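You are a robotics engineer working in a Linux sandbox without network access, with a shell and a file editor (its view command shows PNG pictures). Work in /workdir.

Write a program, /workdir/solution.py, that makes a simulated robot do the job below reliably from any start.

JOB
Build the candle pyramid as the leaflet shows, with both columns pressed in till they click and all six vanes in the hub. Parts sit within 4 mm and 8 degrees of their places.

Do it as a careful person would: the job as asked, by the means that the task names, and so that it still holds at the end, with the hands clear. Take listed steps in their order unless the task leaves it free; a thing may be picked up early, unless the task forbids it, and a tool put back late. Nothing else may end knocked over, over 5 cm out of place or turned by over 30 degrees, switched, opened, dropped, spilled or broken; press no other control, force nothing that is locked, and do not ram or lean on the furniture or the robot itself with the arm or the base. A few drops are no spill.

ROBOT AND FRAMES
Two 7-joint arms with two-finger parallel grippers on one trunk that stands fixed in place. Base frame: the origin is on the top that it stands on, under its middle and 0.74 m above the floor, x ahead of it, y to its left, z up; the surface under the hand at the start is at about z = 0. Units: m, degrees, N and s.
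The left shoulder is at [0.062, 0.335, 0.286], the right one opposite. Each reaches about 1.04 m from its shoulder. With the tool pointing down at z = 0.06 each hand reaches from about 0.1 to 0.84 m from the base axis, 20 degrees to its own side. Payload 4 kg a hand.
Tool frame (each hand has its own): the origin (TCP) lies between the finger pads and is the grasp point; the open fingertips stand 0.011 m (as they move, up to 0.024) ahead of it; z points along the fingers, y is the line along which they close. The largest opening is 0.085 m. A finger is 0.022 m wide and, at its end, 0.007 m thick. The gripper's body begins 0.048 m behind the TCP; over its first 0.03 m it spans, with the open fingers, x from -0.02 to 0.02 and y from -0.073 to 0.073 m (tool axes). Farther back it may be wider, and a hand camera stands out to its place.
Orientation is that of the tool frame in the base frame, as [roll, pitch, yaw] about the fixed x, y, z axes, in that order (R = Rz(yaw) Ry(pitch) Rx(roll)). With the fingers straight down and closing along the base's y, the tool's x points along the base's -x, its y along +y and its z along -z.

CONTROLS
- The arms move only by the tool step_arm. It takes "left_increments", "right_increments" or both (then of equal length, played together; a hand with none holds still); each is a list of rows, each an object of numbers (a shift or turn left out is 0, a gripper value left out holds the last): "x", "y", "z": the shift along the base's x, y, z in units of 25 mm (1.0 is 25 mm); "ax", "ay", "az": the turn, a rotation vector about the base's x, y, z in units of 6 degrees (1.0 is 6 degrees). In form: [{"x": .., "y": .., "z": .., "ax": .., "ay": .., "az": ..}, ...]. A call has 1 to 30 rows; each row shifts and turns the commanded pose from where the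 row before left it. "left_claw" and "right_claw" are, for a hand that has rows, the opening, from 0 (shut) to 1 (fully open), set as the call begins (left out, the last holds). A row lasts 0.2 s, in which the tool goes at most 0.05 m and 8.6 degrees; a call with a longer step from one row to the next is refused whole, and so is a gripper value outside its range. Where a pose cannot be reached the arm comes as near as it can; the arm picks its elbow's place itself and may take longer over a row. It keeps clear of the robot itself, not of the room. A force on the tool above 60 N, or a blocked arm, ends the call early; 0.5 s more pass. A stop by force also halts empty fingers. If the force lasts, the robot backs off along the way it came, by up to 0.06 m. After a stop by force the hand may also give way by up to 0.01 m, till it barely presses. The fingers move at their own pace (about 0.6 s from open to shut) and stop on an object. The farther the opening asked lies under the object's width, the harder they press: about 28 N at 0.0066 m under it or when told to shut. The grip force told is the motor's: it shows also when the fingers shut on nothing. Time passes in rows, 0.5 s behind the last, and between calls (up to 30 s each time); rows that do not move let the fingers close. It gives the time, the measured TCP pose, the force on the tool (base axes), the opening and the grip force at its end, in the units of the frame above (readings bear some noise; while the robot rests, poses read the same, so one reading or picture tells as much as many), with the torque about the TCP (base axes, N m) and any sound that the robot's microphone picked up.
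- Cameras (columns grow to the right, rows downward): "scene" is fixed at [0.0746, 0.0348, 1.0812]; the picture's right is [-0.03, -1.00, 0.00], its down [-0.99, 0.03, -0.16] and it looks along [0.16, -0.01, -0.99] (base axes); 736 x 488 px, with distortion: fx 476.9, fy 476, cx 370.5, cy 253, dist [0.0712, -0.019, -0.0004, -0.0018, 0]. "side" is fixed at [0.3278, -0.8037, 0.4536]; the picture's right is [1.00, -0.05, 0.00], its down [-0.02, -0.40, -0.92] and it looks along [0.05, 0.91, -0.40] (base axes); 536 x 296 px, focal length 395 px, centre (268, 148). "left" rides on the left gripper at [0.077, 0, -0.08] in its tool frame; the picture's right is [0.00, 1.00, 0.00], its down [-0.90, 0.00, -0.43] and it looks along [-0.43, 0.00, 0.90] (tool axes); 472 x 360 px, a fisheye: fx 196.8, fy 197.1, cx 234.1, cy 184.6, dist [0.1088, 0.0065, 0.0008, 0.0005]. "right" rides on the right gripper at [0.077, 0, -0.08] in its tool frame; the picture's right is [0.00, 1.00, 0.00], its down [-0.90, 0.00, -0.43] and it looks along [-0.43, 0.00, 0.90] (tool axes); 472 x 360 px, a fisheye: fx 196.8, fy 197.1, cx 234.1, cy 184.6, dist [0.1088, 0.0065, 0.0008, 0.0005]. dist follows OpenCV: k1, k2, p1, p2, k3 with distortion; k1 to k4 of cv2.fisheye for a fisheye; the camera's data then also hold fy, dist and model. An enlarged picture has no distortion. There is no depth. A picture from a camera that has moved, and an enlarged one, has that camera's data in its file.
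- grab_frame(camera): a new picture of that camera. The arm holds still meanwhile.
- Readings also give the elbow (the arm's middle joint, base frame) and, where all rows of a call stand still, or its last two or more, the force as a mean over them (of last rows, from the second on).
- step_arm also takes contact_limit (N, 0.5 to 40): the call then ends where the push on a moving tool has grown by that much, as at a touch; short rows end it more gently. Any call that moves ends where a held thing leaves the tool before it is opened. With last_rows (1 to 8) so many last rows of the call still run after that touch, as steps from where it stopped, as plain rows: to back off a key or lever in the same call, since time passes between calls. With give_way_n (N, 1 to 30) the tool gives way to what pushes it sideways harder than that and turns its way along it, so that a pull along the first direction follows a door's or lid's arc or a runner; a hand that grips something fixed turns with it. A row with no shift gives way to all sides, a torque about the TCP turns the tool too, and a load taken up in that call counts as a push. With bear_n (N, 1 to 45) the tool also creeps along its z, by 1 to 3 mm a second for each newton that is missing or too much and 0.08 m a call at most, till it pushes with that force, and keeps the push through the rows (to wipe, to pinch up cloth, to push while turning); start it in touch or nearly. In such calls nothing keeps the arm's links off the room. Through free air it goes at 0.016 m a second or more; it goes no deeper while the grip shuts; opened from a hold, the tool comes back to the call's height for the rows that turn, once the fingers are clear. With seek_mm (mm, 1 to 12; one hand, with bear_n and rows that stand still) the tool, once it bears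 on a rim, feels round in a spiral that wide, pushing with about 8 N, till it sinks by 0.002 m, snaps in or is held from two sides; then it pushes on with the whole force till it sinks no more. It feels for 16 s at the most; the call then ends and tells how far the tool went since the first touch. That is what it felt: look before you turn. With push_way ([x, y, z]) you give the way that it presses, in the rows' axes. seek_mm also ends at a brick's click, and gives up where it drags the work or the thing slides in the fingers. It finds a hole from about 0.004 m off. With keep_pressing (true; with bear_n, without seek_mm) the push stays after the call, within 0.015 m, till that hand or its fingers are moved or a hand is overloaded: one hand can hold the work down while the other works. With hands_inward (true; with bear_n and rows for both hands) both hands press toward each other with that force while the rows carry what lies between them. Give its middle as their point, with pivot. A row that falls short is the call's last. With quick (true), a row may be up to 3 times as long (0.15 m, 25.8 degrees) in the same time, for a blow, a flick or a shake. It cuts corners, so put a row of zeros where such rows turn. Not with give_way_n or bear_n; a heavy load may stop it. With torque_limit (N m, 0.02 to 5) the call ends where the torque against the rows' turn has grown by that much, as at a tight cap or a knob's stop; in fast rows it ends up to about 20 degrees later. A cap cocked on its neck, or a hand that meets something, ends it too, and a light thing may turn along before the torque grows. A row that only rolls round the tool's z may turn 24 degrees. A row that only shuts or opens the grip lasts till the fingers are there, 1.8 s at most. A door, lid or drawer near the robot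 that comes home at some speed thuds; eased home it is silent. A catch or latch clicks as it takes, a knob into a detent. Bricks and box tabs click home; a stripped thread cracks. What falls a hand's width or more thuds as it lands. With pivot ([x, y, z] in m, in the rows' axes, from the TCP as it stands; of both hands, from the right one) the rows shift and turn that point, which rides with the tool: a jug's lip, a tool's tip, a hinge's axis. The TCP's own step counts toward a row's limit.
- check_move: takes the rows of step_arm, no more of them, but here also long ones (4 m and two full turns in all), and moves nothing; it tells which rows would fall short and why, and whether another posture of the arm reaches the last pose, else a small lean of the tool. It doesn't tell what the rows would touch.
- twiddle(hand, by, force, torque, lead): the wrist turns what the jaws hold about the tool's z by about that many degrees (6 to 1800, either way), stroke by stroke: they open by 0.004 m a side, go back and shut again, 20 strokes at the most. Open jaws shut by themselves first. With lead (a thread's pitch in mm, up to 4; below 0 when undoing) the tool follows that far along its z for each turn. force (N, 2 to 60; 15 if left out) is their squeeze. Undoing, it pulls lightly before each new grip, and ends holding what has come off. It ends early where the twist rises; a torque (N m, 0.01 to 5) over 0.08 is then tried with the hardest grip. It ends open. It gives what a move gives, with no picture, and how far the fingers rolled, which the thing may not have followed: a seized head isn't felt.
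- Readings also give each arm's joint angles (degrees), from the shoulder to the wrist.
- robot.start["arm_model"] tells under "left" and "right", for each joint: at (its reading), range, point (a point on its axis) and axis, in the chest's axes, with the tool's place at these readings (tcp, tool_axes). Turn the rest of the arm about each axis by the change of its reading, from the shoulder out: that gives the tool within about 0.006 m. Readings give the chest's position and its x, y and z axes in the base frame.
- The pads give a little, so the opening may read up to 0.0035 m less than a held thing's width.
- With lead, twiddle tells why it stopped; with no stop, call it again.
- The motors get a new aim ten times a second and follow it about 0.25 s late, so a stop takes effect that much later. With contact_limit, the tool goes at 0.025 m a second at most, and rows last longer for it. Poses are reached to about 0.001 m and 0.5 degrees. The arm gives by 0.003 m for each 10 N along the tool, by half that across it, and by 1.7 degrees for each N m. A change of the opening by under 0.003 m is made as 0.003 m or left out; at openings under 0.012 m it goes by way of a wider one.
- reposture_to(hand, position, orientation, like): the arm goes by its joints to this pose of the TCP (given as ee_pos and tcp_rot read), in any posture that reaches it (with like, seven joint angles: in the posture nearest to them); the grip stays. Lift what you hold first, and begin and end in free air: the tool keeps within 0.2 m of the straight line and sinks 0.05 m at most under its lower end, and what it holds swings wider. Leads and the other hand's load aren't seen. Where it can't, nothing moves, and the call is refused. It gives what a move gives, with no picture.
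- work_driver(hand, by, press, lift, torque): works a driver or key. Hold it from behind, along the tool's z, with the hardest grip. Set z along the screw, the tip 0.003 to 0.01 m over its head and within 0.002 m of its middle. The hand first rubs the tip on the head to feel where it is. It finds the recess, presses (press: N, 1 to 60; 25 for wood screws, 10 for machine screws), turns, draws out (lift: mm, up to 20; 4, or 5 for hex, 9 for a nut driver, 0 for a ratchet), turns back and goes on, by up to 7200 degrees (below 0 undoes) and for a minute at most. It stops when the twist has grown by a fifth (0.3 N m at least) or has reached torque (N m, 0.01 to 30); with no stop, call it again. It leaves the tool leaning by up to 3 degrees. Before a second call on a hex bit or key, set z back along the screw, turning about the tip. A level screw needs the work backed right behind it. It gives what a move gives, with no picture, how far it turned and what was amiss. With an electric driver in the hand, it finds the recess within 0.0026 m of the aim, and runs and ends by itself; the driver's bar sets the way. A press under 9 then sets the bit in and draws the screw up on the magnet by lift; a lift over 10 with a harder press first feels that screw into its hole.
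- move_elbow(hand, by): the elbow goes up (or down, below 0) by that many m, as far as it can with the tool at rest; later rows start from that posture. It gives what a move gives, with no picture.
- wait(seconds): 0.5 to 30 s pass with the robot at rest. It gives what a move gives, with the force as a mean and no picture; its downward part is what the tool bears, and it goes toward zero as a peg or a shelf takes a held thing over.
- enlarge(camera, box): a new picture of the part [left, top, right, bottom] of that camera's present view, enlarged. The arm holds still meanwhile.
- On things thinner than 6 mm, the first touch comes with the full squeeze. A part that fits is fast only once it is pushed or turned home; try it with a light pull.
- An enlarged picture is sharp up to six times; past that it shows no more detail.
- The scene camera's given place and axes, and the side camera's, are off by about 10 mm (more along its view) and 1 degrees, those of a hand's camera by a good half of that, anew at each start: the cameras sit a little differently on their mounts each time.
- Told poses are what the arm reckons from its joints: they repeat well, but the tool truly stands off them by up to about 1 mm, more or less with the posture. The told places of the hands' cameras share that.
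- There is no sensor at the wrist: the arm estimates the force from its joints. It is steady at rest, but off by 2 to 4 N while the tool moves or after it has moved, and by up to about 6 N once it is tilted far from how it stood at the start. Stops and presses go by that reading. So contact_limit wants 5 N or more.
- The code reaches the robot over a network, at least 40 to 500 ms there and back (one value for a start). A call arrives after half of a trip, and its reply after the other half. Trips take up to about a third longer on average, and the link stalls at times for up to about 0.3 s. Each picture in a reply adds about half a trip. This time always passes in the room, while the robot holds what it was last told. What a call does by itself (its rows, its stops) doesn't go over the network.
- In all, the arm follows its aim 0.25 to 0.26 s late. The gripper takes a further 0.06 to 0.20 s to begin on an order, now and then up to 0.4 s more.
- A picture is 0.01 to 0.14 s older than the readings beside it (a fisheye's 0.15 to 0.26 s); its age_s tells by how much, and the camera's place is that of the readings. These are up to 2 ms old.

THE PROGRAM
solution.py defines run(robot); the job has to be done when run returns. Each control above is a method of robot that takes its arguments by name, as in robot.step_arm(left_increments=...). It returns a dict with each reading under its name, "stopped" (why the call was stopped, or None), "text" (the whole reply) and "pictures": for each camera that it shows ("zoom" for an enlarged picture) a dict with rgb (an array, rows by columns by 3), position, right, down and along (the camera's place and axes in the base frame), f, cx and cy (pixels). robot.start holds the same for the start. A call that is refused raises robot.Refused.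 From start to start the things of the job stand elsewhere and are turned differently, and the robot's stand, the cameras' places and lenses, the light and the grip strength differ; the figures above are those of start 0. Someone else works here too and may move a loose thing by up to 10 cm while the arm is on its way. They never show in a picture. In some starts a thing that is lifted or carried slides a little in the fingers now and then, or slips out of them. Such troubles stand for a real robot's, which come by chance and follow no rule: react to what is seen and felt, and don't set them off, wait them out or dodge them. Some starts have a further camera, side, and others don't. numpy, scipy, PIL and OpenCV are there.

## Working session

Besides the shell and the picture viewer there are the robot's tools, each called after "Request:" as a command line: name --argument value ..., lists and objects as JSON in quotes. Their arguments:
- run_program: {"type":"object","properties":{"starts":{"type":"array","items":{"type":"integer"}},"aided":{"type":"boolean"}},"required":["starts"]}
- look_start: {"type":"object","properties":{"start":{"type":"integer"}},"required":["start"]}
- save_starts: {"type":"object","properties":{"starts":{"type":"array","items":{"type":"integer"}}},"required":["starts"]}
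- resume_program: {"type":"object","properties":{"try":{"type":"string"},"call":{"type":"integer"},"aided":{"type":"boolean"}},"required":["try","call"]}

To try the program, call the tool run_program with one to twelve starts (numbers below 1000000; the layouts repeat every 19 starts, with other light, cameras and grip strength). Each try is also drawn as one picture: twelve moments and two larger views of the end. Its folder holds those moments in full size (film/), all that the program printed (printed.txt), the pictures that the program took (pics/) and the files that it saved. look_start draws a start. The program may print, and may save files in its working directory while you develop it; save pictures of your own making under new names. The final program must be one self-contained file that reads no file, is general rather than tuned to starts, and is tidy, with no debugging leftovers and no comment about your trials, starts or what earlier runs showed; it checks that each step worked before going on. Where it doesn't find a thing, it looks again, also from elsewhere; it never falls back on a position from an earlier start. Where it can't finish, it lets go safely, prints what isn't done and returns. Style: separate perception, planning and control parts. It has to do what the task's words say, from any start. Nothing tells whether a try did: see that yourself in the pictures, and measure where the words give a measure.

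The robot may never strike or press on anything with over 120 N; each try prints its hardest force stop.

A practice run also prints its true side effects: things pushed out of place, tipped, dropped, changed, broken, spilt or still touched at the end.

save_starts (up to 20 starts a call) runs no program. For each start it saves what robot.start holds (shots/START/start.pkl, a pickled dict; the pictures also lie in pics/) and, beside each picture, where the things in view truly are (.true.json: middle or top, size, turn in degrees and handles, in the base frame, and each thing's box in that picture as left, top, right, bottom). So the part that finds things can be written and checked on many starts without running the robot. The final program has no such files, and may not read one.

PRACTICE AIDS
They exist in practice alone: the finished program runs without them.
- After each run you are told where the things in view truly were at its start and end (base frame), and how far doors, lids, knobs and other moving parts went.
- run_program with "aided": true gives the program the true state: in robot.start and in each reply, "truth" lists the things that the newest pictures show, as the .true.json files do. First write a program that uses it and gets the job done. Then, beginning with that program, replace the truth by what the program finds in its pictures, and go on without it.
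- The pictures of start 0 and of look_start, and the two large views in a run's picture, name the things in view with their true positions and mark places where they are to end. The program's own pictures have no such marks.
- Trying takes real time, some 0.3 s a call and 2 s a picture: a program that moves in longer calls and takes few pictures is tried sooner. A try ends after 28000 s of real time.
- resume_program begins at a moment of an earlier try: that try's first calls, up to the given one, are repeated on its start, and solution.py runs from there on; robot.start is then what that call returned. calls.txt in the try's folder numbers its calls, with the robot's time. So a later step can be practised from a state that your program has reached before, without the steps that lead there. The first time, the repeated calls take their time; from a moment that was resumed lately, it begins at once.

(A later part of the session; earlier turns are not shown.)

```bash
cd /workdir && cat src/f_find.py
```

```text
# ======================================================================================================================
# Perception 3: finding the parts by their colours, and checking them by their edges
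# ======================================================================================================================

COLOURS = ("mat", "wood", "brown", "red", "green", "white")


def ramp(value, low, high):
    return np.clip((value - low) / (high - low), 0, 1)


def mat_colour(pictures):
    """The mat's colour as one camera shows it."""
    rgb = np.vstack([picture.smooth[::4, ::4].reshape(-1, 3) for picture in pictures]) / Picture.GRAIN
    green = (rgb[:, 1] > 1.03 * rgb[:, 0]) & (rgb[:, 1] > 1.06 * rgb[:, 2]) & (rgb[:, 1] > 50)
    return np.median(rgb[green], 0) if green.any() else np.array([128.0, 150.0, 123.0])


def colour_shares(rgb, mat):
    """How much some colours look like each of COLOURS, from 0 to 1."""
    clipped = ramp(rgb.max(-1), 236, 250)
    red, green, blue = np.moveaxis(rgb * (np.array([0.85, 1, 0.82]) / mat).astype(np.float32), -1, 0)
    top = np.maximum(np.maximum(red, green), blue) + 0.03
    warm, yellow = (red - green) / top, (green - blue) / top
    scarlet = ramp(warm, 0.14, 0.26) * ramp(yellow - 0.3 * warm, 0.06, 0.0)
    timber = ramp(warm, -0.03, 0.04) * ramp(warm + yellow, 0.12, 0.24) * (1 - scarlet)
    pale = ramp(yellow - warm + 0.3 * (top - 1.2), -0.04, 0.08)
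    fir = ramp(warm, -0.22, -0.32)
    return np.stack([ramp(warm, -0.03, -0.08) * (1 - fir) * ramp(yellow, 0.02, 0.08) * (1 - clipped),
                     np.maximum(timber * pale, clipped * (1 - scarlet) * ramp(warm, 0.2, 0.12)),
                     timber * (1 - pale), scarlet, fir,
                     np.maximum(ramp(warm, -0.09, -0.04), clipped) * ramp(yellow + np.maximum(warm, 0), 0.26, 0.16)
                     * ramp(top, 0.25, 0.45)], -1)


class Volume:
    """The colours that some pictures show, on average, through each cell of a box over the mat."""

    CELL, LEVEL = 2.5 * MM, 5 * MM

    def __init__(self, pictures, mats, low, high, top=0.155):
        self.low, self.count = np.array(low[:2]), np.ceil((np.array(high[:2]) - low[:2]) / self.CELL).astype(int)
        self.heights = np.arange(0, top, self.LEVEL)
        images = []
        for picture in pictures:
            shares = colour_shares(picture.smooth / np.float32(Picture.GRAIN), mats[picture.hand])
            clear = ~picture.covered()[..., None]
            images.append((np.dstack([shares, clear]) * clear * 255).astype(np.uint8))
        self.colours = np.zeros((len(self.heights), *self.count, len(COLOURS)), np.uint8)
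        self.free, self.seen = (np.zeros(self.colours.shape[:3], bool) for _ in range(2))
        for level, height in enumerate(self.heights):
            total = np.zeros((*self.count, len(COLOURS) + 1), np.uint16)
            for picture, image in zip(pictures, images):
                flat = self._flatten(picture, image, height)
                total += flat
                self.free[level] |= flat[..., 0] > 200
            self.seen[level] = total[..., -1] > 200
            self.colours[level] = total[..., :-1] * np.float32(255) / np.maximum(total[..., -1:], 300)

    def _flatten(self, picture, image, height):
        """An image of a picture, laid on the cells of one level."""
        cells = np.array([[0, self.CELL, self.low[0]], [self.CELL, 0, self.low[1]], [0, 0, height], [0, 0, 1]])
        lens = np.array([[picture.focal, 0, picture.centre[0]], [0, picture.focal, picture.centre[1]], [0, 0, 1]])
        return cv2.warpPerspective(image, lens @ through(picture.chain)[:3] @ cells, self.count[::-1].tolist(),
                                   flags=cv2.INTER_LINEAR | cv2.WARP_INVERSE_MAP)

    def places(self, cells, height=0.0):
        return np.column_stack([self.low + cells * self.CELL, np.broadcast_to(height, len(cells))])

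    def mat(self):
        """Points of the bare mat."""
        return self.places(np.argwhere(ndimage.binary_opening(self.colours[0, ..., 0] > 150, iterations=2)))

    def share(self, cells, points, colours):
        """For each cell, how much some points round it show their colours."""
        steps = np.round(points / [self.CELL, self.CELL, self.LEVEL]).astype(int)
        x, y = (np.clip(cells[:, k, None] + steps[:, k], 0, self.count[k] - 1) for k in (0, 1))
        return self.colours[np.clip(steps[:, 2], 0, len(self.heights) - 1), x, y, colours] / np.float32(255)

    def propose(self, kind, most):
        """The poses in which the colours best match a kind of part, as (match, pose)."""
        found = []
        for roll, pitch in RESTS[kind]:
            period = 360 if pitch % 180 else OUTLINE_PERIODS.get(kind, 1)
            for level in (0.0,) if kind in ("base", "holder", "rack") else (0.0, 0.009, 0.018):
                found += self._match(SHAPES[kind], resting(kind, roll, pitch, level), period, most, 1 - 3 * level)
        return sorted(found, key=lambda entry: -entry[0])

    def _match(self, shape, rest, period, most, worth):
        inner, outer, colours, weights = template(shape, rest)
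        key = np.flatnonzero(colours == np.bincount(colours).argmax())
        anchor = key[(norm(inner[key, :2]) - 0.01 * inner[key, 2]).argmin()]
        level = min(round(inner[anchor, 2] / self.LEVEL), len(self.heights) - 1)
        stride = 1 if shape.radius < 0.03 else 2 if shape.radius < 0.11 else 3
        marks = np.argwhere(self.colours[level, ::stride, ::stride, colours[anchor]] > 90) * stride
        best, yaws = np.zeros(self.count, np.float32), np.zeros(self.count, np.float32)
        for yaw in np.arange(0, period, 15 if shape.radius < 0.03 else 7.5):
            inside, outside = inner @ turn(Z, yaw).T, outer @ turn(Z, yaw).T
            cells = np.clip(marks - np.round(inside[anchor, :2] / self.CELL).astype(int), 0, self.count - 1)
            cells = cells[self.share(cells, inside[::6], colours[::6]).mean(1) > 0.25]
            score = (self.share(cells, inside, colours) - 0.9 * self.share(cells, outside, colours)) @ weights
            better = score > best[tuple(cells.T)]
            best[tuple(cells[better].T)], yaws[tuple(cells[better].T)] = score[better], yaw
        peaks = np.argwhere((best > 0.2) & (best == ndimage.maximum_filter(best, 9)))
        peaks = peaks[np.argsort(-best[tuple(peaks.T)])[:most]]
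        return [(worth * best[tuple(cell)], pose(place, turn(Z, yaws[tuple(cell)])) @ rest)
                for cell, place in zip(peaks, self.places(peaks))]

    def clutter(self, known, walls):
        """Points on all that stands on the mat and is none of the known (shape, pose). Leaflets lean on the back wall."""
        places = self.places(np.argwhere(np.ones(self.count))).reshape(*self.count, 3)
        from_back, from_left = (offset - places @ normal for normal, offset in walls)
        taken = np.zeros(self.count, np.uint8)
        for shape, where in known:
            for solid in shape.solids:
                cells = (carry(where, solid.corners)[:, :2] - self.low) / self.CELL
                cv2.fillConvexPoly(taken, cv2.convexHull(cells[:, ::-1].round().astype(np.int32)), 1)
        ground = ~self.free[0] & self.seen[0] & (ndimage.distance_transform_edt(1 - taken) * self.CELL > 0.008)
        ground = ndimage.binary_opening(ground, np.ones((3, 3)))
        sheet = ndimage.uniform_filter(self.colours[0, ..., COLOURS.index("white")] / 255 * ground, 25) > 0.3
        sheet = np.maximum.accumulate(sheet & (from_back < 0.24), 0)
        ground |= ndimage.binary_erosion(sheet, iterations=8)
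        paper = ndimage.binary_dilation(sheet, iterations=8) & ground
        tallest = np.where(paper, np.minimum(2.1 * self.CELL * np.cumsum(paper, 0) + 0.012, 0.28), 0.13)
        carved = np.where(self.free.any(0), self.free.argmax(0) * self.LEVEL, 1.0)
        heights = ndimage.grey_opening(np.minimum(tallest, np.where(sheet, 1.0, carved)) * ground, 3)
        heights = ndimage.maximum_filter(heights, 2)[::2, ::2]
        full = heights[..., None] > np.arange(0, 0.29, self.LEVEL)
        inside = (np.minimum(from_back, from_left) > 0.012)[::2, ::2, None]
        cells = np.argwhere(full & ~ndimage.binary_erosion(full, border_value=1) & inside)
        return self.places(2 * cells[:, :2] - 0.5, (cells[:, 2] + 1) * self.LEVEL)


def template(shape, rest):
    """Points just inside and just outside a part's outline from above, with their colours and weights."""
    eye = carry(inverse(rest), 0.6 * Z)
    index, kinds = shape.candidates(eye)
    index = index[kinds == OUTLINE]
    index = index[::max(1, len(index) // 300)]
    index = index[~shape.hides(eye, shape.points[index], -0.04 * MM)]
    points, outward = carry(rest, shape.points[index]), unit(shape.outward[index] @ rest[:3, :3].T * [1, 1, 0])
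    depth = np.clip(0.07 * shape.radius, 2.5 * MM, 6 * MM)
    inner, outer, owners = points - depth * outward, points + 1.5 * depth * outward, shape.owner[index]
    keep = np.flatnonzero(~shape.hides(eye, carry(inverse(rest), outer * [1, 1, 0]), 0.5 * MM))
    keep = keep[::max(1, len(keep) // 36)]
    middles = carry(rest, [solid.middle for solid in shape.solids])
    inner, outer = np.vstack([inner[keep], middles]), np.vstack([outer[keep], outer[keep[np.arange(len(middles)) % len(keep)]]])
    names = [shape.solids[k].colour for k in [*owners[keep], *range(len(middles))]]
    usable = np.array([name in COLOURS for name in names]) & (inner[:, 2] < 0.15)
    colours = np.array([COLOURS.index(name) for name in itertools.compress(names, usable)])
    weights = 1 / np.sqrt(np.bincount(colours)[colours])
    return inner[usable], outer[usable], colours, weights / weights.sum()


def colour_support(sightings, mats):
    """How much the pictures show a shape's own colours just inside its outline."""
    shares = []
    for sighting in (s for s in sightings if len(s.points)):
        picture, shape = sighting.picture, sighting.shape
        names = [shape.solids[k].colour for k in shape.owner[sighting.index]]
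        use = (sighting.kinds == OUTLINE) & np.isin(names, COLOURS)
        if use.any():
            inside = sighting.pixels[use] - sighting.normals[use] * max(2.0, 1.3 * MM * picture.focal / sighting.depth)
            looks = colour_shares(picture.sample(inside[None])[0], mats[picture.hand])
            looks[:, 1:3] = np.maximum(looks[:, 1:3], 0.7 * looks[:, 2:0:-1])
            shares.append(looks[np.arange(use.sum()), [COLOURS.index(n) for n in itertools.compress(names, use)]])
    return float(np.concatenate(shares).mean()) if shares else 0.0


def best_spin(kind, guess, pictures, blockers):
    """A round part's pose, turned about its axis to where the pictures show its holes."""
    def agreement(angle):
        sightings = [Sighting(picture, SHAPES[kind], [guess @ spin(angle)], blockers) for picture in pictures]
        return sum(s.agreement(np.zeros((1, 2)))[0] * len(s.points) for s in sightings if s.trace() >= 12)
    return guess @ spin(max(np.arange(0, HOLE_PERIODS[kind], 4.0 if kind == "base" else 6.0), key=agreement))


def best_shift(sightings, thing, reach):
    """The shift of a thing, of up to reach along each axis, at which all pictures agree best with its edges."""
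    steps = [np.arange(-(length // 0.002), length // 0.002 + 1) * 0.002 for length in reach]
    shifts, middle = np.stack(np.meshgrid(*steps), -1).reshape(-1, 3), thing.middle
    shifts = shifts[shifts[:, 2] >= min(0.0, -thing.corners[:, 2].min() - 2.5 * MM)]
    scores = sum(s.agreement(s.picture.project(middle + shifts) - s.picture.project(middle)) * len(s.points)
                 for s in sightings)
    return shifts[scores.argmax()]


def floats(shape, where, others):
    """Whether a thing touches neither the mat nor any of some other (shape, pose)."""
    points = carry(where, shape.skin[::max(1, len(shape.skin) // 200)])
    return carry(where, shape.corners)[:, 2].min() > 3 * MM and not any(
        other.holds(carry(inverse(at), points), 3 * MM).any() for other, at in others
        if norm(carry(at, other.middle) - points[0]) < other.radius + 2 * shape.radius)


def examine(kind, guess, pictures, mats, blockers=(), reach=(7, 7, 9), twist=(8, 8, 10), spun=False):
    """Fits a part to pictures from afar, from a guess that is off by up to reach in mm and by about the twist.

    Its score tells how well edges and colours bear it out.
    """
    shape, middle = SHAPES[kind], carry(guess, SHAPES[kind].middle)
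    sightings = [Sighting(picture, shape, [guess], blockers) for picture in pictures
                 if picture.shows(picture.project(middle), -shape.radius * picture.focal)]
    sightings = sorted((s for s in sightings if s.trace() >= 12), key=lambda s: -len(s.points))[:6]
    if not sightings:
        return Thing(kind, guess)
    guess = shifted(guess, best_shift(sightings, Thing(kind, guess), np.array(reach) * MM))
    pictures = [sighting.picture for sighting in sightings]
    place = Unknown(guess @ pose(shape.middle), np.array(reach) / 2, twist)
    sightings = [Sighting(picture, shape, [place, pose(-shape.middle)], blockers) for picture in pictures]
    support = fit(sightings, [place], rounds=(6, 4.5, 3.5, 2.5))
    found = place.value @ pose(-shape.middle)
    if kind in HOLE_PERIODS and not spun and support > 0.25:
        return examine(kind, best_spin(kind, found, pictures[:3], blockers), pictures, mats, blockers, reach, twist, True)
    return Thing(kind, found, support * min(1.0, 0.2 + colour_support(sightings, mats)) * (1 - 0.2 * floats(shape, found, blockers)))


def levelled(thing):
    """The pose of a thing stood upright on the mat, if it nearly is so; else None."""
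    lift = thing.middle[2] - thing.shape.middle[2]
    if thing.kind != "vane" and lean(thing.pose) < (25 if thing.kind == "knob" else 9) and lift < 2.5 * MM:
        rot = turn_onto(thing.pose[:3, 2], Z) @ thing.pose[:3, :3]
        return pose((thing.middle - rot @ thing.shape.middle) * [1, 1, 0], rot)
    return None


def polish(thing, pictures, mats, blockers):
    """Tries a vane the other way up and turned guesses for what fits poorly; what nearly stands on the mat is stood up."""
    chance = np.random.default_rng(0)
    if thing.kind == "vane":
        flipped = examine("vane", thing.pose @ pose(0.0096 * Z, turn(X, 180)), pictures, mats, blockers)
        thing = max(thing, flipped, key=lambda t: t.score + 0.03 * t.pose[2, 2])
    for _ in range(10):
        if thing.score < 0.68:
            about = thing.pose @ pose(thing.shape.middle)
            step = np.concatenate([np.zeros(3), chance.normal(0, min(0.25, 0.007 / thing.shape.radius), 3)])
            guess = nudged(about, step) @ pose(-thing.shape.middle)
            thing = max(thing, examine(thing.kind, guess, pictures, mats, blockers), key=lambda t: t.score)
    guess = levelled(thing)
    if guess is not None and not any(shape.holds(carry(inverse(at), guess[None, :3, 3]), MM) for shape, at in blockers):
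        standing = examine(thing.kind, guess, pictures, mats, blockers, (4, 4, 0.2), (0.1, 0.1, 5))
        if standing.score > 0.6 * thing.score:
            return replace(standing, score=max(standing.score, thing.score))
    lowest = thing.corners[:, 2].min()
    return replace(thing, pose=shifted(thing.pose, -lowest * Z)) if abs(lowest) < 2.5 * MM else thing


def hole_evidence(sighting, middle, ways):
    """For each way that a knob's hole may point from its ball's middle, how much a picture speaks for or against it.

    A hole that faces the camera is a dark disc in a flat ring; seen from the side, the ring cuts a bit off the ball.
    """
    def colours(offsets):
        return np.moveaxis(sighting.picture.sample(sighting.picture.project(middle + offsets * MM)), -1, 0)

    sights = unit(sighting.picture.camera[:3, 3] - middle - KNOB_MIDDLE * MM * ways)
    facing, across = (ways * sights).sum(1), unit(np.cross(ways, sights))
    spokes = np.einsum("sk,knd->nsd", ring(1, 8)[:, :2], [across, np.cross(ways, across)])
    inner, outer = (colours(KNOB_MIDDLE * ways[:, None] + radius * spokes)[0] for radius in (1.9, 4.6))
    darker = np.sort(1 - (inner + 5) / (outer + 5), 1)[:, 1:4].mean(1)
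    cut = KNOB_RADIUS - KNOB_MIDDLE * np.sqrt(1 - facing ** 2) - 5.5 * np.abs(facing)
    limbs = unit(np.cross(sights, across)[:, None] + np.array([[-0.2], [0], [0.2]]) * across[:, None])
    within, beyond = (ramp((red - green) / (red + green + 20), 0, 0.15).mean(1) for red, green, _ in
                      (colours((KNOB_RADIUS - depth)[:, None, None] * limbs) for depth in (cut + 0.8, cut / 2)))
    evidence = (2 * ramp(facing, 0.1, 0.3) * np.maximum(darker - 0.15, -0.2)
                + ramp(cut, 0.6, 1.4) * (np.abs(facing) < 0.5) * (within - beyond - 0.55))
    return evidence * sighting.unblocked(middle + KNOB_MIDDLE * MM * ways)


def knob_pose(knob, pictures, blockers):
    """A knob's pose from close pictures taken all round it; it stands upright unless they show its hole elsewhere."""
    def fit_ball(way, reach):
        place = Unknown(pose(middle, turn_onto(-Z, way)), 2, 4)
        sightings = [Sighting(picture, knob.shape, [place, pose(-KNOB_MIDDLE * MM * Z)], blockers) for picture in pictures]
        fit(sightings, [place, *(picture.wobble for picture in pictures)], reach)
        return place.value, [sighting for sighting in sightings if sighting.support > SEEN]

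    ways, middle = unit(np.random.default_rng(0).normal(size=(6000, 3))), knob.middle
    ball, sightings = fit_ball(-Z, 0.004)
    for _ in range(2):
        middle = ball[:3, 3]
        evidence = sum(hole_evidence(sighting, middle, ways) for sighting in sightings) - 0.12 * ways[:, 2]
        ball, sightings = fit_ball(ways[evidence.argmax()], 0.0)
    return pose(ball[:3, 3] - min(ball[2, 3], KNOB_MIDDLE * MM) * Z) if lean(ball) < 33 else ball @ pose(-KNOB_MIDDLE * MM * Z)


def overlap(one, other):
    """Whether two things can't both be where they are."""
    if norm(one.middle - other.middle) > one.shape.radius + other.shape.radius:
        return False
    for a, b in ((one, other), (other, one)):
        points = carry(inverse(b.pose) @ a.pose, a.shape.skin[::max(1, len(a.shape.skin) // 200)])
        if b.shape.holds(points, 1.5 * MM).mean() > 0.33:
            return True
    return False


def best_of(things, wanted, known):
    """The best things, up to so many of each wanted kind, that stand neither in each other nor in the known ones."""
    kept = []
    for thing in sorted(things, key=lambda t: -t.score):
        if (sum(k.kind == thing.kind for k in kept) < wanted[thing.kind] and thing.corners[:, 2].min() > -4 * MM
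                and not any(overlap(thing, k) for k in known + kept)):
            kept.append(thing)
    return kept


def find_parts(volume, pictures, mats, wanted, known, lost):
    """Up to so many things of each wanted kind that the pictures show besides the known ones, some perhaps where lost."""
    blockers = [(thing.shape, thing.pose) for thing in known]
    found = [examine(thing.kind, thing.pose, pictures, mats, blockers) for thing in lost if thing.pose is not None]
    for kind, count in wanted.items():
        tried, others = [], known + [thing for thing in found if thing.score > 0.6]
        blockers = [(thing.shape, thing.pose) for thing in others]
        proposals = volume.propose(kind, count + 4)
        for match, guess in proposals:
            hunch = Thing(kind, guess)
            rivals = [(m, t) for m, t in tried if norm(t.middle - hunch.middle) < 0.02]
            sure = [t for _, t in tried if t.score > 0.7]
            if (len(rivals) >= 4 or any(match < 0.65 * m for m, _ in rivals) or len(tried) > 5 * count + 10
                    or (len(sure) >= 2 * count and match < 0.5 * proposals[0][0])
                    or any(overlap(hunch, other) for other in others)):
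                continue
            tried.append((match, examine(kind, guess, pictures, mats, blockers)))
        found += [thing for _, thing in tried if thing.score > 0.25]
    found = best_of(found, wanted, known)
    found = [polish(thing, pictures, mats, [(t.shape, t.pose) for t in known + found if t is not thing]) for thing in found]
    return best_of([thing for thing in found if thing.score > 0.45], wanted, known)


def best_turn(carrier, riders, pictures, blockers):
    """The angle by which a carrier has turned about its axis, going by the edges of itself and its riders."""
    def agreement(angle):
        sightings = [Sighting(picture, thing.shape, [swung(thing.pose, carrier.pose, angle)], blockers)
                     for picture in pictures for thing in (carrier, *riders)]
        return sum(s.agreement(np.zeros((1, 2)))[0] * len(s.points) for s in sightings if s.trace() >= 12)
    rough = max(np.arange(-180.0, 180.0, 6.0), key=lambda angle: agreement(angle) * (1 - 0.0002 * abs(angle)))
    return max(rough + np.arange(-3.0, 3.1, 1.5), key=agreement)


class Places:
    """Unknown poses for some things of the pyramid and for all that carries them, each on its carrier.

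    Each is as doubtful as its play makes it, in mm and in degrees.
    """

    PLAY = {"base": ((1.5, 1.5, 0.5), (0.1, 0.1, 1)), "column": (0.3, (0.4, 0.4, 0.1)),
            "turntable": (0.4, (1.5, 1.5, 8)), "hub": (0.5, (1.5, 1.5, 8))}

    def __init__(self, things):
        self.unknowns = {}
        for thing in self.under(things):
            back = inverse(thing.carrier.pose) if thing.seat else np.eye(4)
            place = Unknown(back @ (thing.seat.nearest(thing.pose) if thing.seat else thing.pose), *self.PLAY[thing.kind])
            place.value, self.unknowns[thing] = back @ thing.pose, place

    @staticmethod
    def under(things):
        return list(dict.fromkeys(link for thing in things for link in thing.lineage))

    def chain(self, thing):
        return [self.unknowns[link] for link in thing.lineage]

    def fit(self, room, guides, pictures, reach, also=(), unknowns=(), part=None):
        """Fits some guides and what carries them to pictures, from up to reach off, along with some more sightings.

        What is seen well is moved in the room. Gives the support of the guides, and that of all the things.
        """
        things, hidden_by = self.under(guides), [(part.shape, part.pose)] if part else []
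        sightings = {thing: [Sighting(picture, thing.shape, self.chain(thing), room.blockers(thing, part) + hidden_by)
                             for picture in pictures] for thing in things}
        before, everything = {thing: self.unknowns[thing].value for thing in things}, sum(sightings.values(), [])
        for sighting in everything:
            sighting.slide(reach)
        fit([*also, *everything], [*unknowns, *map(self.unknowns.get, things), *(p.wobble for p in pictures)])
        for thing in things:
            if support_of(everything) > SEEN:
                self.unknowns[thing].keep()
                room.move(thing, through(self.chain(thing)))
            else:
                self.unknowns[thing].value = before[thing]
        return support_of([s for guide in guides for s in sightings[guide]]), support_of(everything)


def calibrate(pictures, things):
    """Fits each hand's camera mount and each arm's offset to pictures of big things; mends the pictures' chains."""
    lenses = {hand: Unknown(inverse(MOUNT), 6, 0.7) for hand in HANDS}
    offsets = {hand: Unknown(np.eye(4), 0.7, 0.001) for hand in HANDS}
    places = [Unknown(thing.pose, (6, 6, 0.2), (0.03, 0.03, 4)) for thing in things]
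    for picture in pictures:
        picture.chain = [picture.wobble, lenses[picture.hand], picture.chain[2], offsets[picture.hand]]
    sightings = [Sighting(picture, thing.shape, [place]) for picture in pictures for thing, place in zip(things, places)]
    sightings = [s for s in sightings if s.trace() > 60]
    unknowns = [*lenses.values(), *offsets.values(), *places, *{s.picture.wobble: 0 for s in sightings}]
    fit(sightings, unknowns, 0.016, (7, 5, 4))
    support = fit(sightings, unknowns)
    for thing, place in zip(things, places):
        thing.pose = place.value
    return lenses, {hand: -offset.value[:3, 3] for hand, offset in offsets.items()}, support
```

```bash
cd /workdir && cat src/a_geometry.py src/c_kit.py src/e_room.py
```

```text
"""Builds the candle pyramid of the leaflet with a two-armed robot.

The file has these parts, in this order: geometry, the shapes of the kit, perception, planning, control, the job.
Lengths are in metres and angles in degrees, unless a name or a docstring says otherwise.
"""
import collections
import contextlib
import functools
import heapq
import itertools
import math
import re
from dataclasses import dataclass, replace

import cv2
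import numpy as np
from scipy import ndimage
from scipy.spatial import ConvexHull, cKDTree
from scipy.spatial.transform import Rotation

# ======================================================================================================================
# Geometry
# ======================================================================================================================

MM = 0.001
X, Y, Z = np.eye(3)
HANDS = ("left", "right")


def unit(v):
    v = np.asarray(v, float)
    return v / np.maximum(np.linalg.norm(v, axis=-1, keepdims=True), 1e-12)


def norm(v):
    return np.linalg.norm(v, axis=-1)


def wrap(angle, period=360.0):
    return (angle + period / 2) % period - period / 2


def heading(v):
    return math.degrees(math.atan2(v[1], v[0]))


def angle_between(a, b):
    return math.degrees(math.acos(np.clip(unit(a) @ unit(b), -1, 1)))


def turn(axis, angle):
    """The rotation matrix about an axis."""
    x, y, z = unit(axis)
    c, s = math.cos(math.radians(angle)), math.sin(math.radians(angle))
    k = np.array([[0, -z, y], [z, 0, -x], [-y, x, 0]])
    return np.eye(3) + s * k + (1 - c) * k @ k


def turn_onto(a, b):
    """The least rotation that takes direction a to direction b."""
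    axis = np.cross(a, b)
    if norm(axis) < 1e-9:
        axis = np.cross(a, X if abs(unit(a)[0]) < 0.9 else Y)
    return turn(axis, angle_between(a, b))


def rotation_vector(rot):
    return Rotation.from_matrix(rot).as_rotvec(degrees=True)


def pose(place=(0, 0, 0), rot=None):
    out = np.eye(4)
    out[:3, 3] = place
    if rot is not None:
        out[:3, :3] = rot
    return out


def spin(angle):
    """The pose that turns about z."""
    return pose(rot=turn(Z, angle))


def inverse(t):
    return pose(-t[:3, :3].T @ t[:3, 3], t[:3, :3].T)


def carry(t, points):
    """Points given in frame t, in the frame that t is given in."""
    return np.asarray(points) @ t[:3, :3].T + t[:3, 3]


def shifted(t, by):
    return pose(t[:3, 3] + by, t[:3, :3])


def swung(t, pivot, angle):
    """A pose turned about the z axis of another."""
    return pivot @ spin(angle) @ inverse(pivot) @ t


def nudged(t, step):
    """A pose moved by (shift in metres, rotation vector in radians) in its own axes."""
    return t @ pose(step[:3], Rotation.from_rotvec(step[3:]).as_matrix())


def difference(a, b):
    """The step with which nudged takes pose a to pose b."""
    d = inverse(a) @ b
    return np.concatenate([d[:3, 3], Rotation.from_matrix(d[:3, :3]).as_rotvec()])


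def between(a, b, share):
    rot = Rotation.from_rotvec(share * Rotation.from_matrix(b[:3, :3] @ a[:3, :3].T).as_rotvec()).as_matrix()
    return pose(a[:3, 3] + share * (b[:3, 3] - a[:3, 3]), rot @ a[:3, :3])


def lean(t):
    """How far a pose's z is off the vertical."""
    return angle_between(t[:3, 2], Z)


def ring(radius, count, phase=0.0, z=0.0):
    a = np.radians(phase + 360.0 * np.arange(count) / count)
    return np.stack([radius * np.cos(a), radius * np.sin(a), np.full(count, z)], 1)


def thinned(points, spacing):
    """The first of the points in each cube of a grid."""
    return points[np.sort(np.unique(np.floor(points / spacing).astype(int), axis=0, return_index=True)[1])]


def raised(t, height):
    """A pose lifted to a height, if it is lower."""
    return shifted(t, max(0.0, height - t[2, 3]) * Z)


def line(*stops):
    """Poses, up to 15 mm and 5 degrees apart, along the straight ways through some stops, without the first."""
    poses = []
    for a, b in zip(stops, stops[1:]):
        step = difference(a, b)
        count = max(1, math.ceil(norm(step[:3]) / 0.015), math.ceil(math.degrees(norm(step[3:])) / 5))
        poses += [between(a, b, (k + 1) / count) for k in range(count)]
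    return poses


def other_hand(hand):
    return HANDS[1 - HANDS.index(hand)]


# ======================================================================================================================
# Shapes of the kit and of the gripper, in millimetres. A part's z is its axis in the pyramid.
# ======================================================================================================================

BASE_TOP, COLUMN_REACH, CUPS = 16.0, 64.0, list(itertools.product((45.0, -45.0), (53.6, -53.6)))
COLUMN_HEAD, COLUMN_TOP, COLUMN_PEG = 126.5, 146.5, 10.0
DISC_TOP, DISC_REACH, SHAFT_TOP, FIGURE_PEG = 29.0, 25.0, 190.0, 7.0
BAR_TOP, HUB_TOP, HUB_REACH, VANE_PEG = 10.0, 21.8, 18.0, 12.3
KNOB_RADIUS, KNOB_MIDDLE = 9.4, 7.6
BEARING_TOP, BEARING_DEPTH, CUP_TOP, CUP_DEPTH, KNOB_DEPTH, HUB_DEPTH = 22.0, 18.0, 29.0, 13.0, 10.0, 16.0


def pin(width, low, high, colour, chamfer=0.7):
    r = width / 2
    return turned([(r - chamfer, low), (r, low + chamfer), (r, high - chamfer), (r - chamfer, high)], colour, sides=24)


def base_shape():
    solids = [turned([(89.8, 0), (89.8, BASE_TOP)], "wood", sides=72), turned([(10, BASE_TOP), (10, BEARING_TOP)], "brass")]
    holes = [round_hole(0, 0, BEARING_TOP, 9.2)] + [round_hole(side * COLUMN_REACH, 0, BASE_TOP, 8.6) for side in (1, -1)]
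    for at in CUPS:
        solids += [turned([(15, BASE_TOP), (15, 18)], "brass", at), turned([(10, 18), (10, CUP_TOP)], "brass", at)]
        holes.append(round_hole(*at, CUP_TOP, 15.6))
    return Shape("base", solids, holes)


def column_shape():
    beads = [turned(rounded(9.2, z, -45, 45, 7, 0.95), "red") for z in (31.0, 96.0)]
    return Shape("column", [pin(8, -COLUMN_PEG, 1, "wood"), turned([(9, 0), (9, 15), (6.4, 21)], "wood"),
                            turned([(6.4, 20), (6.4, 107)], "wood"), *beads,
                            turned([(6.4, 105), (9, 111), (9, COLUMN_HEAD)], "wood"),
                            pin(6, COLUMN_HEAD - 1, COLUMN_TOP, "wood", 1.0)])


def turntable_shape():
    solids = [pin(6, 0, SHAFT_TOP, "steel"), turned([(38, 21), (38, DISC_TOP)], "white", sides=48),
              turned([(3.5, 86), (7, 90), (7, 109.5), (3.5, 113.5)], "wood")]
    return Shape("turntable", solids, [round_hole(x, y, DISC_TOP, 6.6) for x, y, _ in ring(DISC_REACH, 3)])


def tree_shape():
    tiers = [[(10.6, 16.2), (10.6, 18.1), (5.3, 26.4)], [(8.5, 26.4), (8.5, 28.3), (4.3, 36.5)],
             [(6.4, 36.5), (6.4, 38.5), (1.1, 53.3)]]
    return Shape("tree", [pin(6, 0, 8, "wood"), turned([(7.4, FIGURE_PEG), (7.4, 16.2)], "bark"),
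                          *(turned(tier, "green") for tier in tiers)])


def toadstool_shape():
    return Shape("toadstool", [pin(6, 0, 8, "wood"), turned([(7.4, FIGURE_PEG), (5.8, 27)], "white"),
                               turned([(10.6, 27)] + rounded(10.6, 27.4, 0, 80, 7, 0.73), "red")])


def vane_shape():
    blade = [(x, side * width) for x, width in ((23.9, 6.95), (80.6, 20.1), (88.7, 12.1)) for side in (1, -1)]
    return Shape("vane", [block((-4.05, 30.5), (-3.97, 3.97), (0, 9.4), "wood"),
                          block((-3.9, 3.9), (-3.75, 3.75), (-VANE_PEG, 0), "wood"),
                          prism(blade, -1.6, 0, "wood", pose([0, 0, 5.5 * MM], turn(X, 30)))])


SHAPES = {shape.name: shape for shape in (
    base_shape(), column_shape(), turntable_shape(), tree_shape(), toadstool_shape(), vane_shape(),
    Shape("candle", [turned([(5.8, 0), (7, 1.3), (7, 55.5), (1.5, 60.3)], "red")]),
    Shape("bar", [prism(oblong(152, 24, 8), 0, BAR_TOP, "wood")],
          [round_hole(x, 0, z, width, way) for x, width in ((-COLUMN_REACH, 6.9), (0, 7.5), (COLUMN_REACH, 6.9))
           for z, way in ((BAR_TOP, 1), (0, -1))]),
    Shape("knob", [turned(rounded(KNOB_RADIUS, KNOB_MIDDLE, -54, 85, 13), "red")], [round_hole(0, 0, 0, 7.5, -1)]),
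    Shape("hub", [turned([(27.35, 0), (27.9, 0.55), (27.9, HUB_TOP - 0.55), (27.35, HUB_TOP)], "red", sides=48)],
          [square_hole(x, y, HUB_TOP, 8.8, 60 * k) for k, (x, y, _) in enumerate(ring(HUB_REACH, 6))]
          + [round_hole(0, 0, 0, 7.5, -1)]),
    Shape("holder", [prism(oblong(190, 215, 4), 0, 18, "brown")]),
    Shape("rack", [prism(oblong(200, 70, 4), 0, 21, "brown")],
          [square_hole(x, y, 21, 9.5) for x in (-70, 0, 70) for y in (-20, 20)]))}

KIT = {"base": 1, "holder": 1, "rack": 1, "turntable": 1, "hub": 1, "bar": 1, "column": 2, "vane": 6, "candle": 4,
       "tree": 2, "toadstool": 1, "knob": 2}
HOLE_PERIODS = {"base": 180, "turntable": 120, "hub": 60}
OUTLINE_PERIODS = {"holder": 180, "rack": 180, "bar": 180, "vane": 360}
RESTS = {"base": [(0, 0)], "holder": [(0, 0)], "rack": [(0, 0)], "turntable": [(0, 0), (0, 31), (0, 103)],
         "hub": [(0, 0), (0, 180), (0, 90)], "bar": [(0, 0), (90, 0)], "column": [(0, 0), (0, 90)],
         "vane": [(-34, 9), (0, 0), (89, 0), (-89, 0), (150, 0)], "candle": [(0, 0), (0, 90)],
         "tree": [(0, 0), (0, 99), (0, 72)], "toadstool": [(0, 0), (0, 81), (0, 180)], "knob": [(0, 0), (0, 180)]}


def resting(kind, roll, pitch, level=0.0):
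    """The pose of a part that rests at some level, with its middle over the origin."""
    rot, shape = turn(Y, pitch) @ turn(X, roll), SHAPES[kind]
    return pose([*-(rot @ shape.middle)[:2], level - (shape.corners @ rot[2]).min()], rot)


BALL = Shape("ball", [turned(rounded(65, 0, -75, 75, 5), "white", sides=10)], spacing=0.05)
PILLAR = Shape("pillar", [turned([(53, 0), (53, 290)], "white", sides=12)], spacing=0.05)
MAST = Shape("mast", [turned([(50, 0), (50, 54), (36, 89)], "dark", sides=16), block((-110, 73), (-26, 26), (89, 107)),
                      Solid(np.vstack([ring(17, 8) + [x, 0, z] for x, z in ((-3, 107), (-125, 600))]) * MM, "dark")],
             spacing=0.004)
WIDEST = 0.085
MOUNT = pose([0.077, 0, -0.08], turn(Y, -25.5) @ turn(Z, 90))
FISHEYE = {"focal": np.array([196.8, 197.1]), "centre": np.array([234.1, 184.6]), "size": np.array([472, 360])}


def fisheye_pixels(seen):
    """Where points of a hand camera's frame lie in its plain picture."""
    angle = np.arctan2(norm(seen[..., :2]), seen[..., 2])[..., None]
    return FISHEYE["centre"] + FISHEYE["focal"] * unit(seen[..., :2]) * (angle + 0.1088 * angle ** 3 + 0.0065 * angle ** 5)


def fingertip(opening):
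    """How far the fingertips stand ahead of the TCP."""
    return math.sqrt(0.057 ** 2 - (opening / 2 - 0.0056) ** 2) - 0.0326


def gripper_blocks(opening):
    """The hand as rows of (x from, x to, y from, y to, z from, z to, rounding), mirrored in y; the camera is last."""
    half, tip = opening / 2 / MM, fingertip(opening) / MM
    return np.array([(-8, 8, half, half + 7, tip - 38, tip, 0),
                     (-11, 11, half, half + 7, tip - 38, tip - 3.2, 0),
                     (-7, 7, half, half + 13.5, tip - 38, tip - 6, 0),
                     (-20, 20, half, half + 33, tip - 55, tip - 37, 0),
                     (-20, 20, min(half, 10), 62 + 0.3 * half, -100, tip - 53, 0),
                     (-22, 22, 0, 45, -100, -48, 0),
                     (0, 0, 0, 0, -132, -90, 40),
                     (0, 0, 0, 0, -260, -132, 47),
                     (-55, -30, 0, 18, -123, -83, 0),
                     (30, 81, 0, 46, -173, -131, 0),
                     (30, 99, 0, 22, -125, -80, 0)]) * MM


@functools.lru_cache(maxsize=None)
def _gripper_shape(millimetres, with_camera):
    solids = []
    for x0, x1, y0, y1, z0, z1, rounding in gripper_blocks(millimetres * MM)[:None if with_camera else -1] / MM:
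        if rounding:
            solids.append(turned([(rounding, z0), (rounding, z1)], "dark", sides=12))
        else:
            solids += [block((x0, x1), (side * y0, side * y1), (z0, z1)) for side in (1, -1)]
    return Shape("gripper", solids, spacing=5 * MM)


def gripper_shape(opening, with_camera=True):
    return _gripper_shape(round(opening / MM), with_camera)


def hand_turn(side, tilt=0.0):
    """The tool pointing down with its camera toward a heading; a tilt leans the hand over to the camera's side."""
    return turn(Z, side) @ turn(Y, tilt) @ np.diag([1.0, -1.0, -1.0])


# ======================================================================================================================
# Perception 2: the room and what is known to stand in it
# ======================================================================================================================

def walls_round(points):
    """The back wall and the left wall as (normal, offset), from points of the mat: they stand where it ends."""
    flat = points - points.mean(0)
    yaw = min(np.arange(-20, 20.1, 0.25), key=lambda a: np.ptp(flat @ turn(Z, a)[:, 0]) + (flat @ turn(Z, a)[:, 1]).max())
    return [(normal, (points @ normal).max()) for normal in turn(Z, yaw).T[:2]]


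def find_walls(data):
    """The walls, from the green of the mat in a picture of the scene camera; None if there is too little of it."""
    rgb = cv2.GaussianBlur(data["rgb"], (0, 0), 1.2).astype(float) + 4
    green = (rgb[..., 1] > 1.08 * rgb[..., 0]) & (rgb[..., 1] > 1.03 * rgb[..., 2])
    green = ndimage.binary_opening(green, iterations=3)
    labels, _ = ndimage.label(green)
    pixels = np.argwhere(green & (np.bincount(labels.ravel())[labels] > 600))[::3, ::-1].astype(float)
    if len(pixels) < 2000:
        return None
    matrix = np.array([[data["f"], 0, data["cx"]], [0, data.get("fy", data["f"]), data["cy"]], [0, 0, 1]])
    flat = cv2.undistortPoints(pixels[:, None], matrix, np.array(data.get("dist", np.zeros(5)), float))[:, 0]
    rays = np.column_stack([flat, np.ones(len(flat))]) @ np.array([data["right"], data["down"], data["along"]])
    return walls_round(data["position"] - rays * data["position"][2] / rays[:, 2:])


LOST, LOOSE, HELD, FITTED = "lost", "loose", "held", "fitted"


@dataclass(eq=False)
class Thing:
    """Something of the kit, where it was last seen. A fitted part moves with its carrier.

    Misses count the close looks that didn't bear it out, unreached the tries that didn't get it into the fingers.
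    """

    kind: str
    pose: np.ndarray = None
    score: float = 0.0
    state: str = LOST
    seat: "Seat" = None
    misses: int = 0
    unreached: int = 0

    @property
    def carrier(self):
        return self.seat and self.seat.carrier

    @property
    def lineage(self):
        """The thing and all that carries it, from the bottom up."""
        return [*self.carrier.lineage, self] if self.seat else [self]

    @property
    def shape(self):
        return SHAPES[self.kind]

    @property
    def middle(self):
        return carry(self.pose, self.shape.middle)

    @property
    def corners(self):
        return carry(self.pose, self.shape.corners)


class Room:
    """The walls, the camera's mast, the things of the kit, and the clutter that is none of these."""

    WALL_MARGIN, CLUTTER_RADIUS = 0.01, 0.002

    def __init__(self, walls):
        self.walls, self.kit = walls, [Thing(kind) for kind, count in KIT.items() for _ in range(count)]
        x, y = (grid.ravel() for grid in np.meshgrid(np.arange(0, 0.75, 0.015), np.arange(0, 1.5, 0.015)))
        self.clutter = self.spot(x, y, np.clip(0.37 - x, 0.195, 0.28))

    def spot(self, from_back, from_left, height=0.0):
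        """The place at some distances from the two walls."""
        (back, to_back), (left, to_left) = self.walls
        return sum(np.multiply.outer(length, way) for length, way in
                   ((to_back - from_back, back), (to_left - from_left, left), (height, Z)))

    @property
    def things(self):
        """All that is known to stand somewhere."""
        return [thing for thing in self.kit if thing.lineage[0].state == LOOSE]

    @property
    def lost(self):
        return [thing for thing in self.kit if thing.state == LOST]

    def all(self, *kinds):
        return [thing for thing in self.kit if thing.kind in kinds]

    def move(self, thing, where):
        for rider in self.kit:
            if rider.carrier is thing:
                self.move(rider, where @ inverse(thing.pose) @ rider.pose)
        thing.pose = where

    def enter(self, found):
        """Takes a thing that was found for the nearest lost one of its kind."""
        lost = [thing for thing in self.lost if thing.kind == found.kind]
        thing = min(lost, key=lambda t: math.inf if t.pose is None else norm(t.middle - found.middle))
        if thing.kind == "base" and thing.pose is not None and thing.pose[:3, 0] @ found.pose[:3, 0] < 0:
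            found.pose = found.pose @ spin(180)
        self.move(thing, found.pose)
        thing.state, thing.score = LOOSE, found.score
        self._sweep(thing)
        return thing

    def lose(self, thing):
        """Takes a thing for lost, and frees its seat and those on it."""
        if thing.seat:
            for rider in [rider for rider in self.kit if rider.carrier is thing]:
                self.lose(rider)
            thing.seat.part = None
        thing.state, thing.seat = LOST, None

    def _sweep(self, thing):
        """Forgets the clutter that a thing had been taken for."""
        near = cKDTree(carry(thing.pose, thing.shape.skin)[:, :2]).query(self.clutter[:, :2], distance_upper_bound=0.012)[0]
        self.clutter = self.clutter[np.isinf(near) | (self.clutter[:, 2] > thing.corners[:, 2].max() + 0.03)]

    def blockers(self, *but):
        return [(thing.shape, thing.pose) for thing in self.things if thing not in but]

    def clouds(self, *but):
        return [(MAST.skin, 0.014), (self.clutter, self.CLUTTER_RADIUS),
                *((carry(thing.pose, thing.shape.skin), 0.0) for thing in self.things if thing not in but)]

    def limits(self):
        return [(normal, offset - self.WALL_MARGIN) for normal, offset in self.walls]
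```

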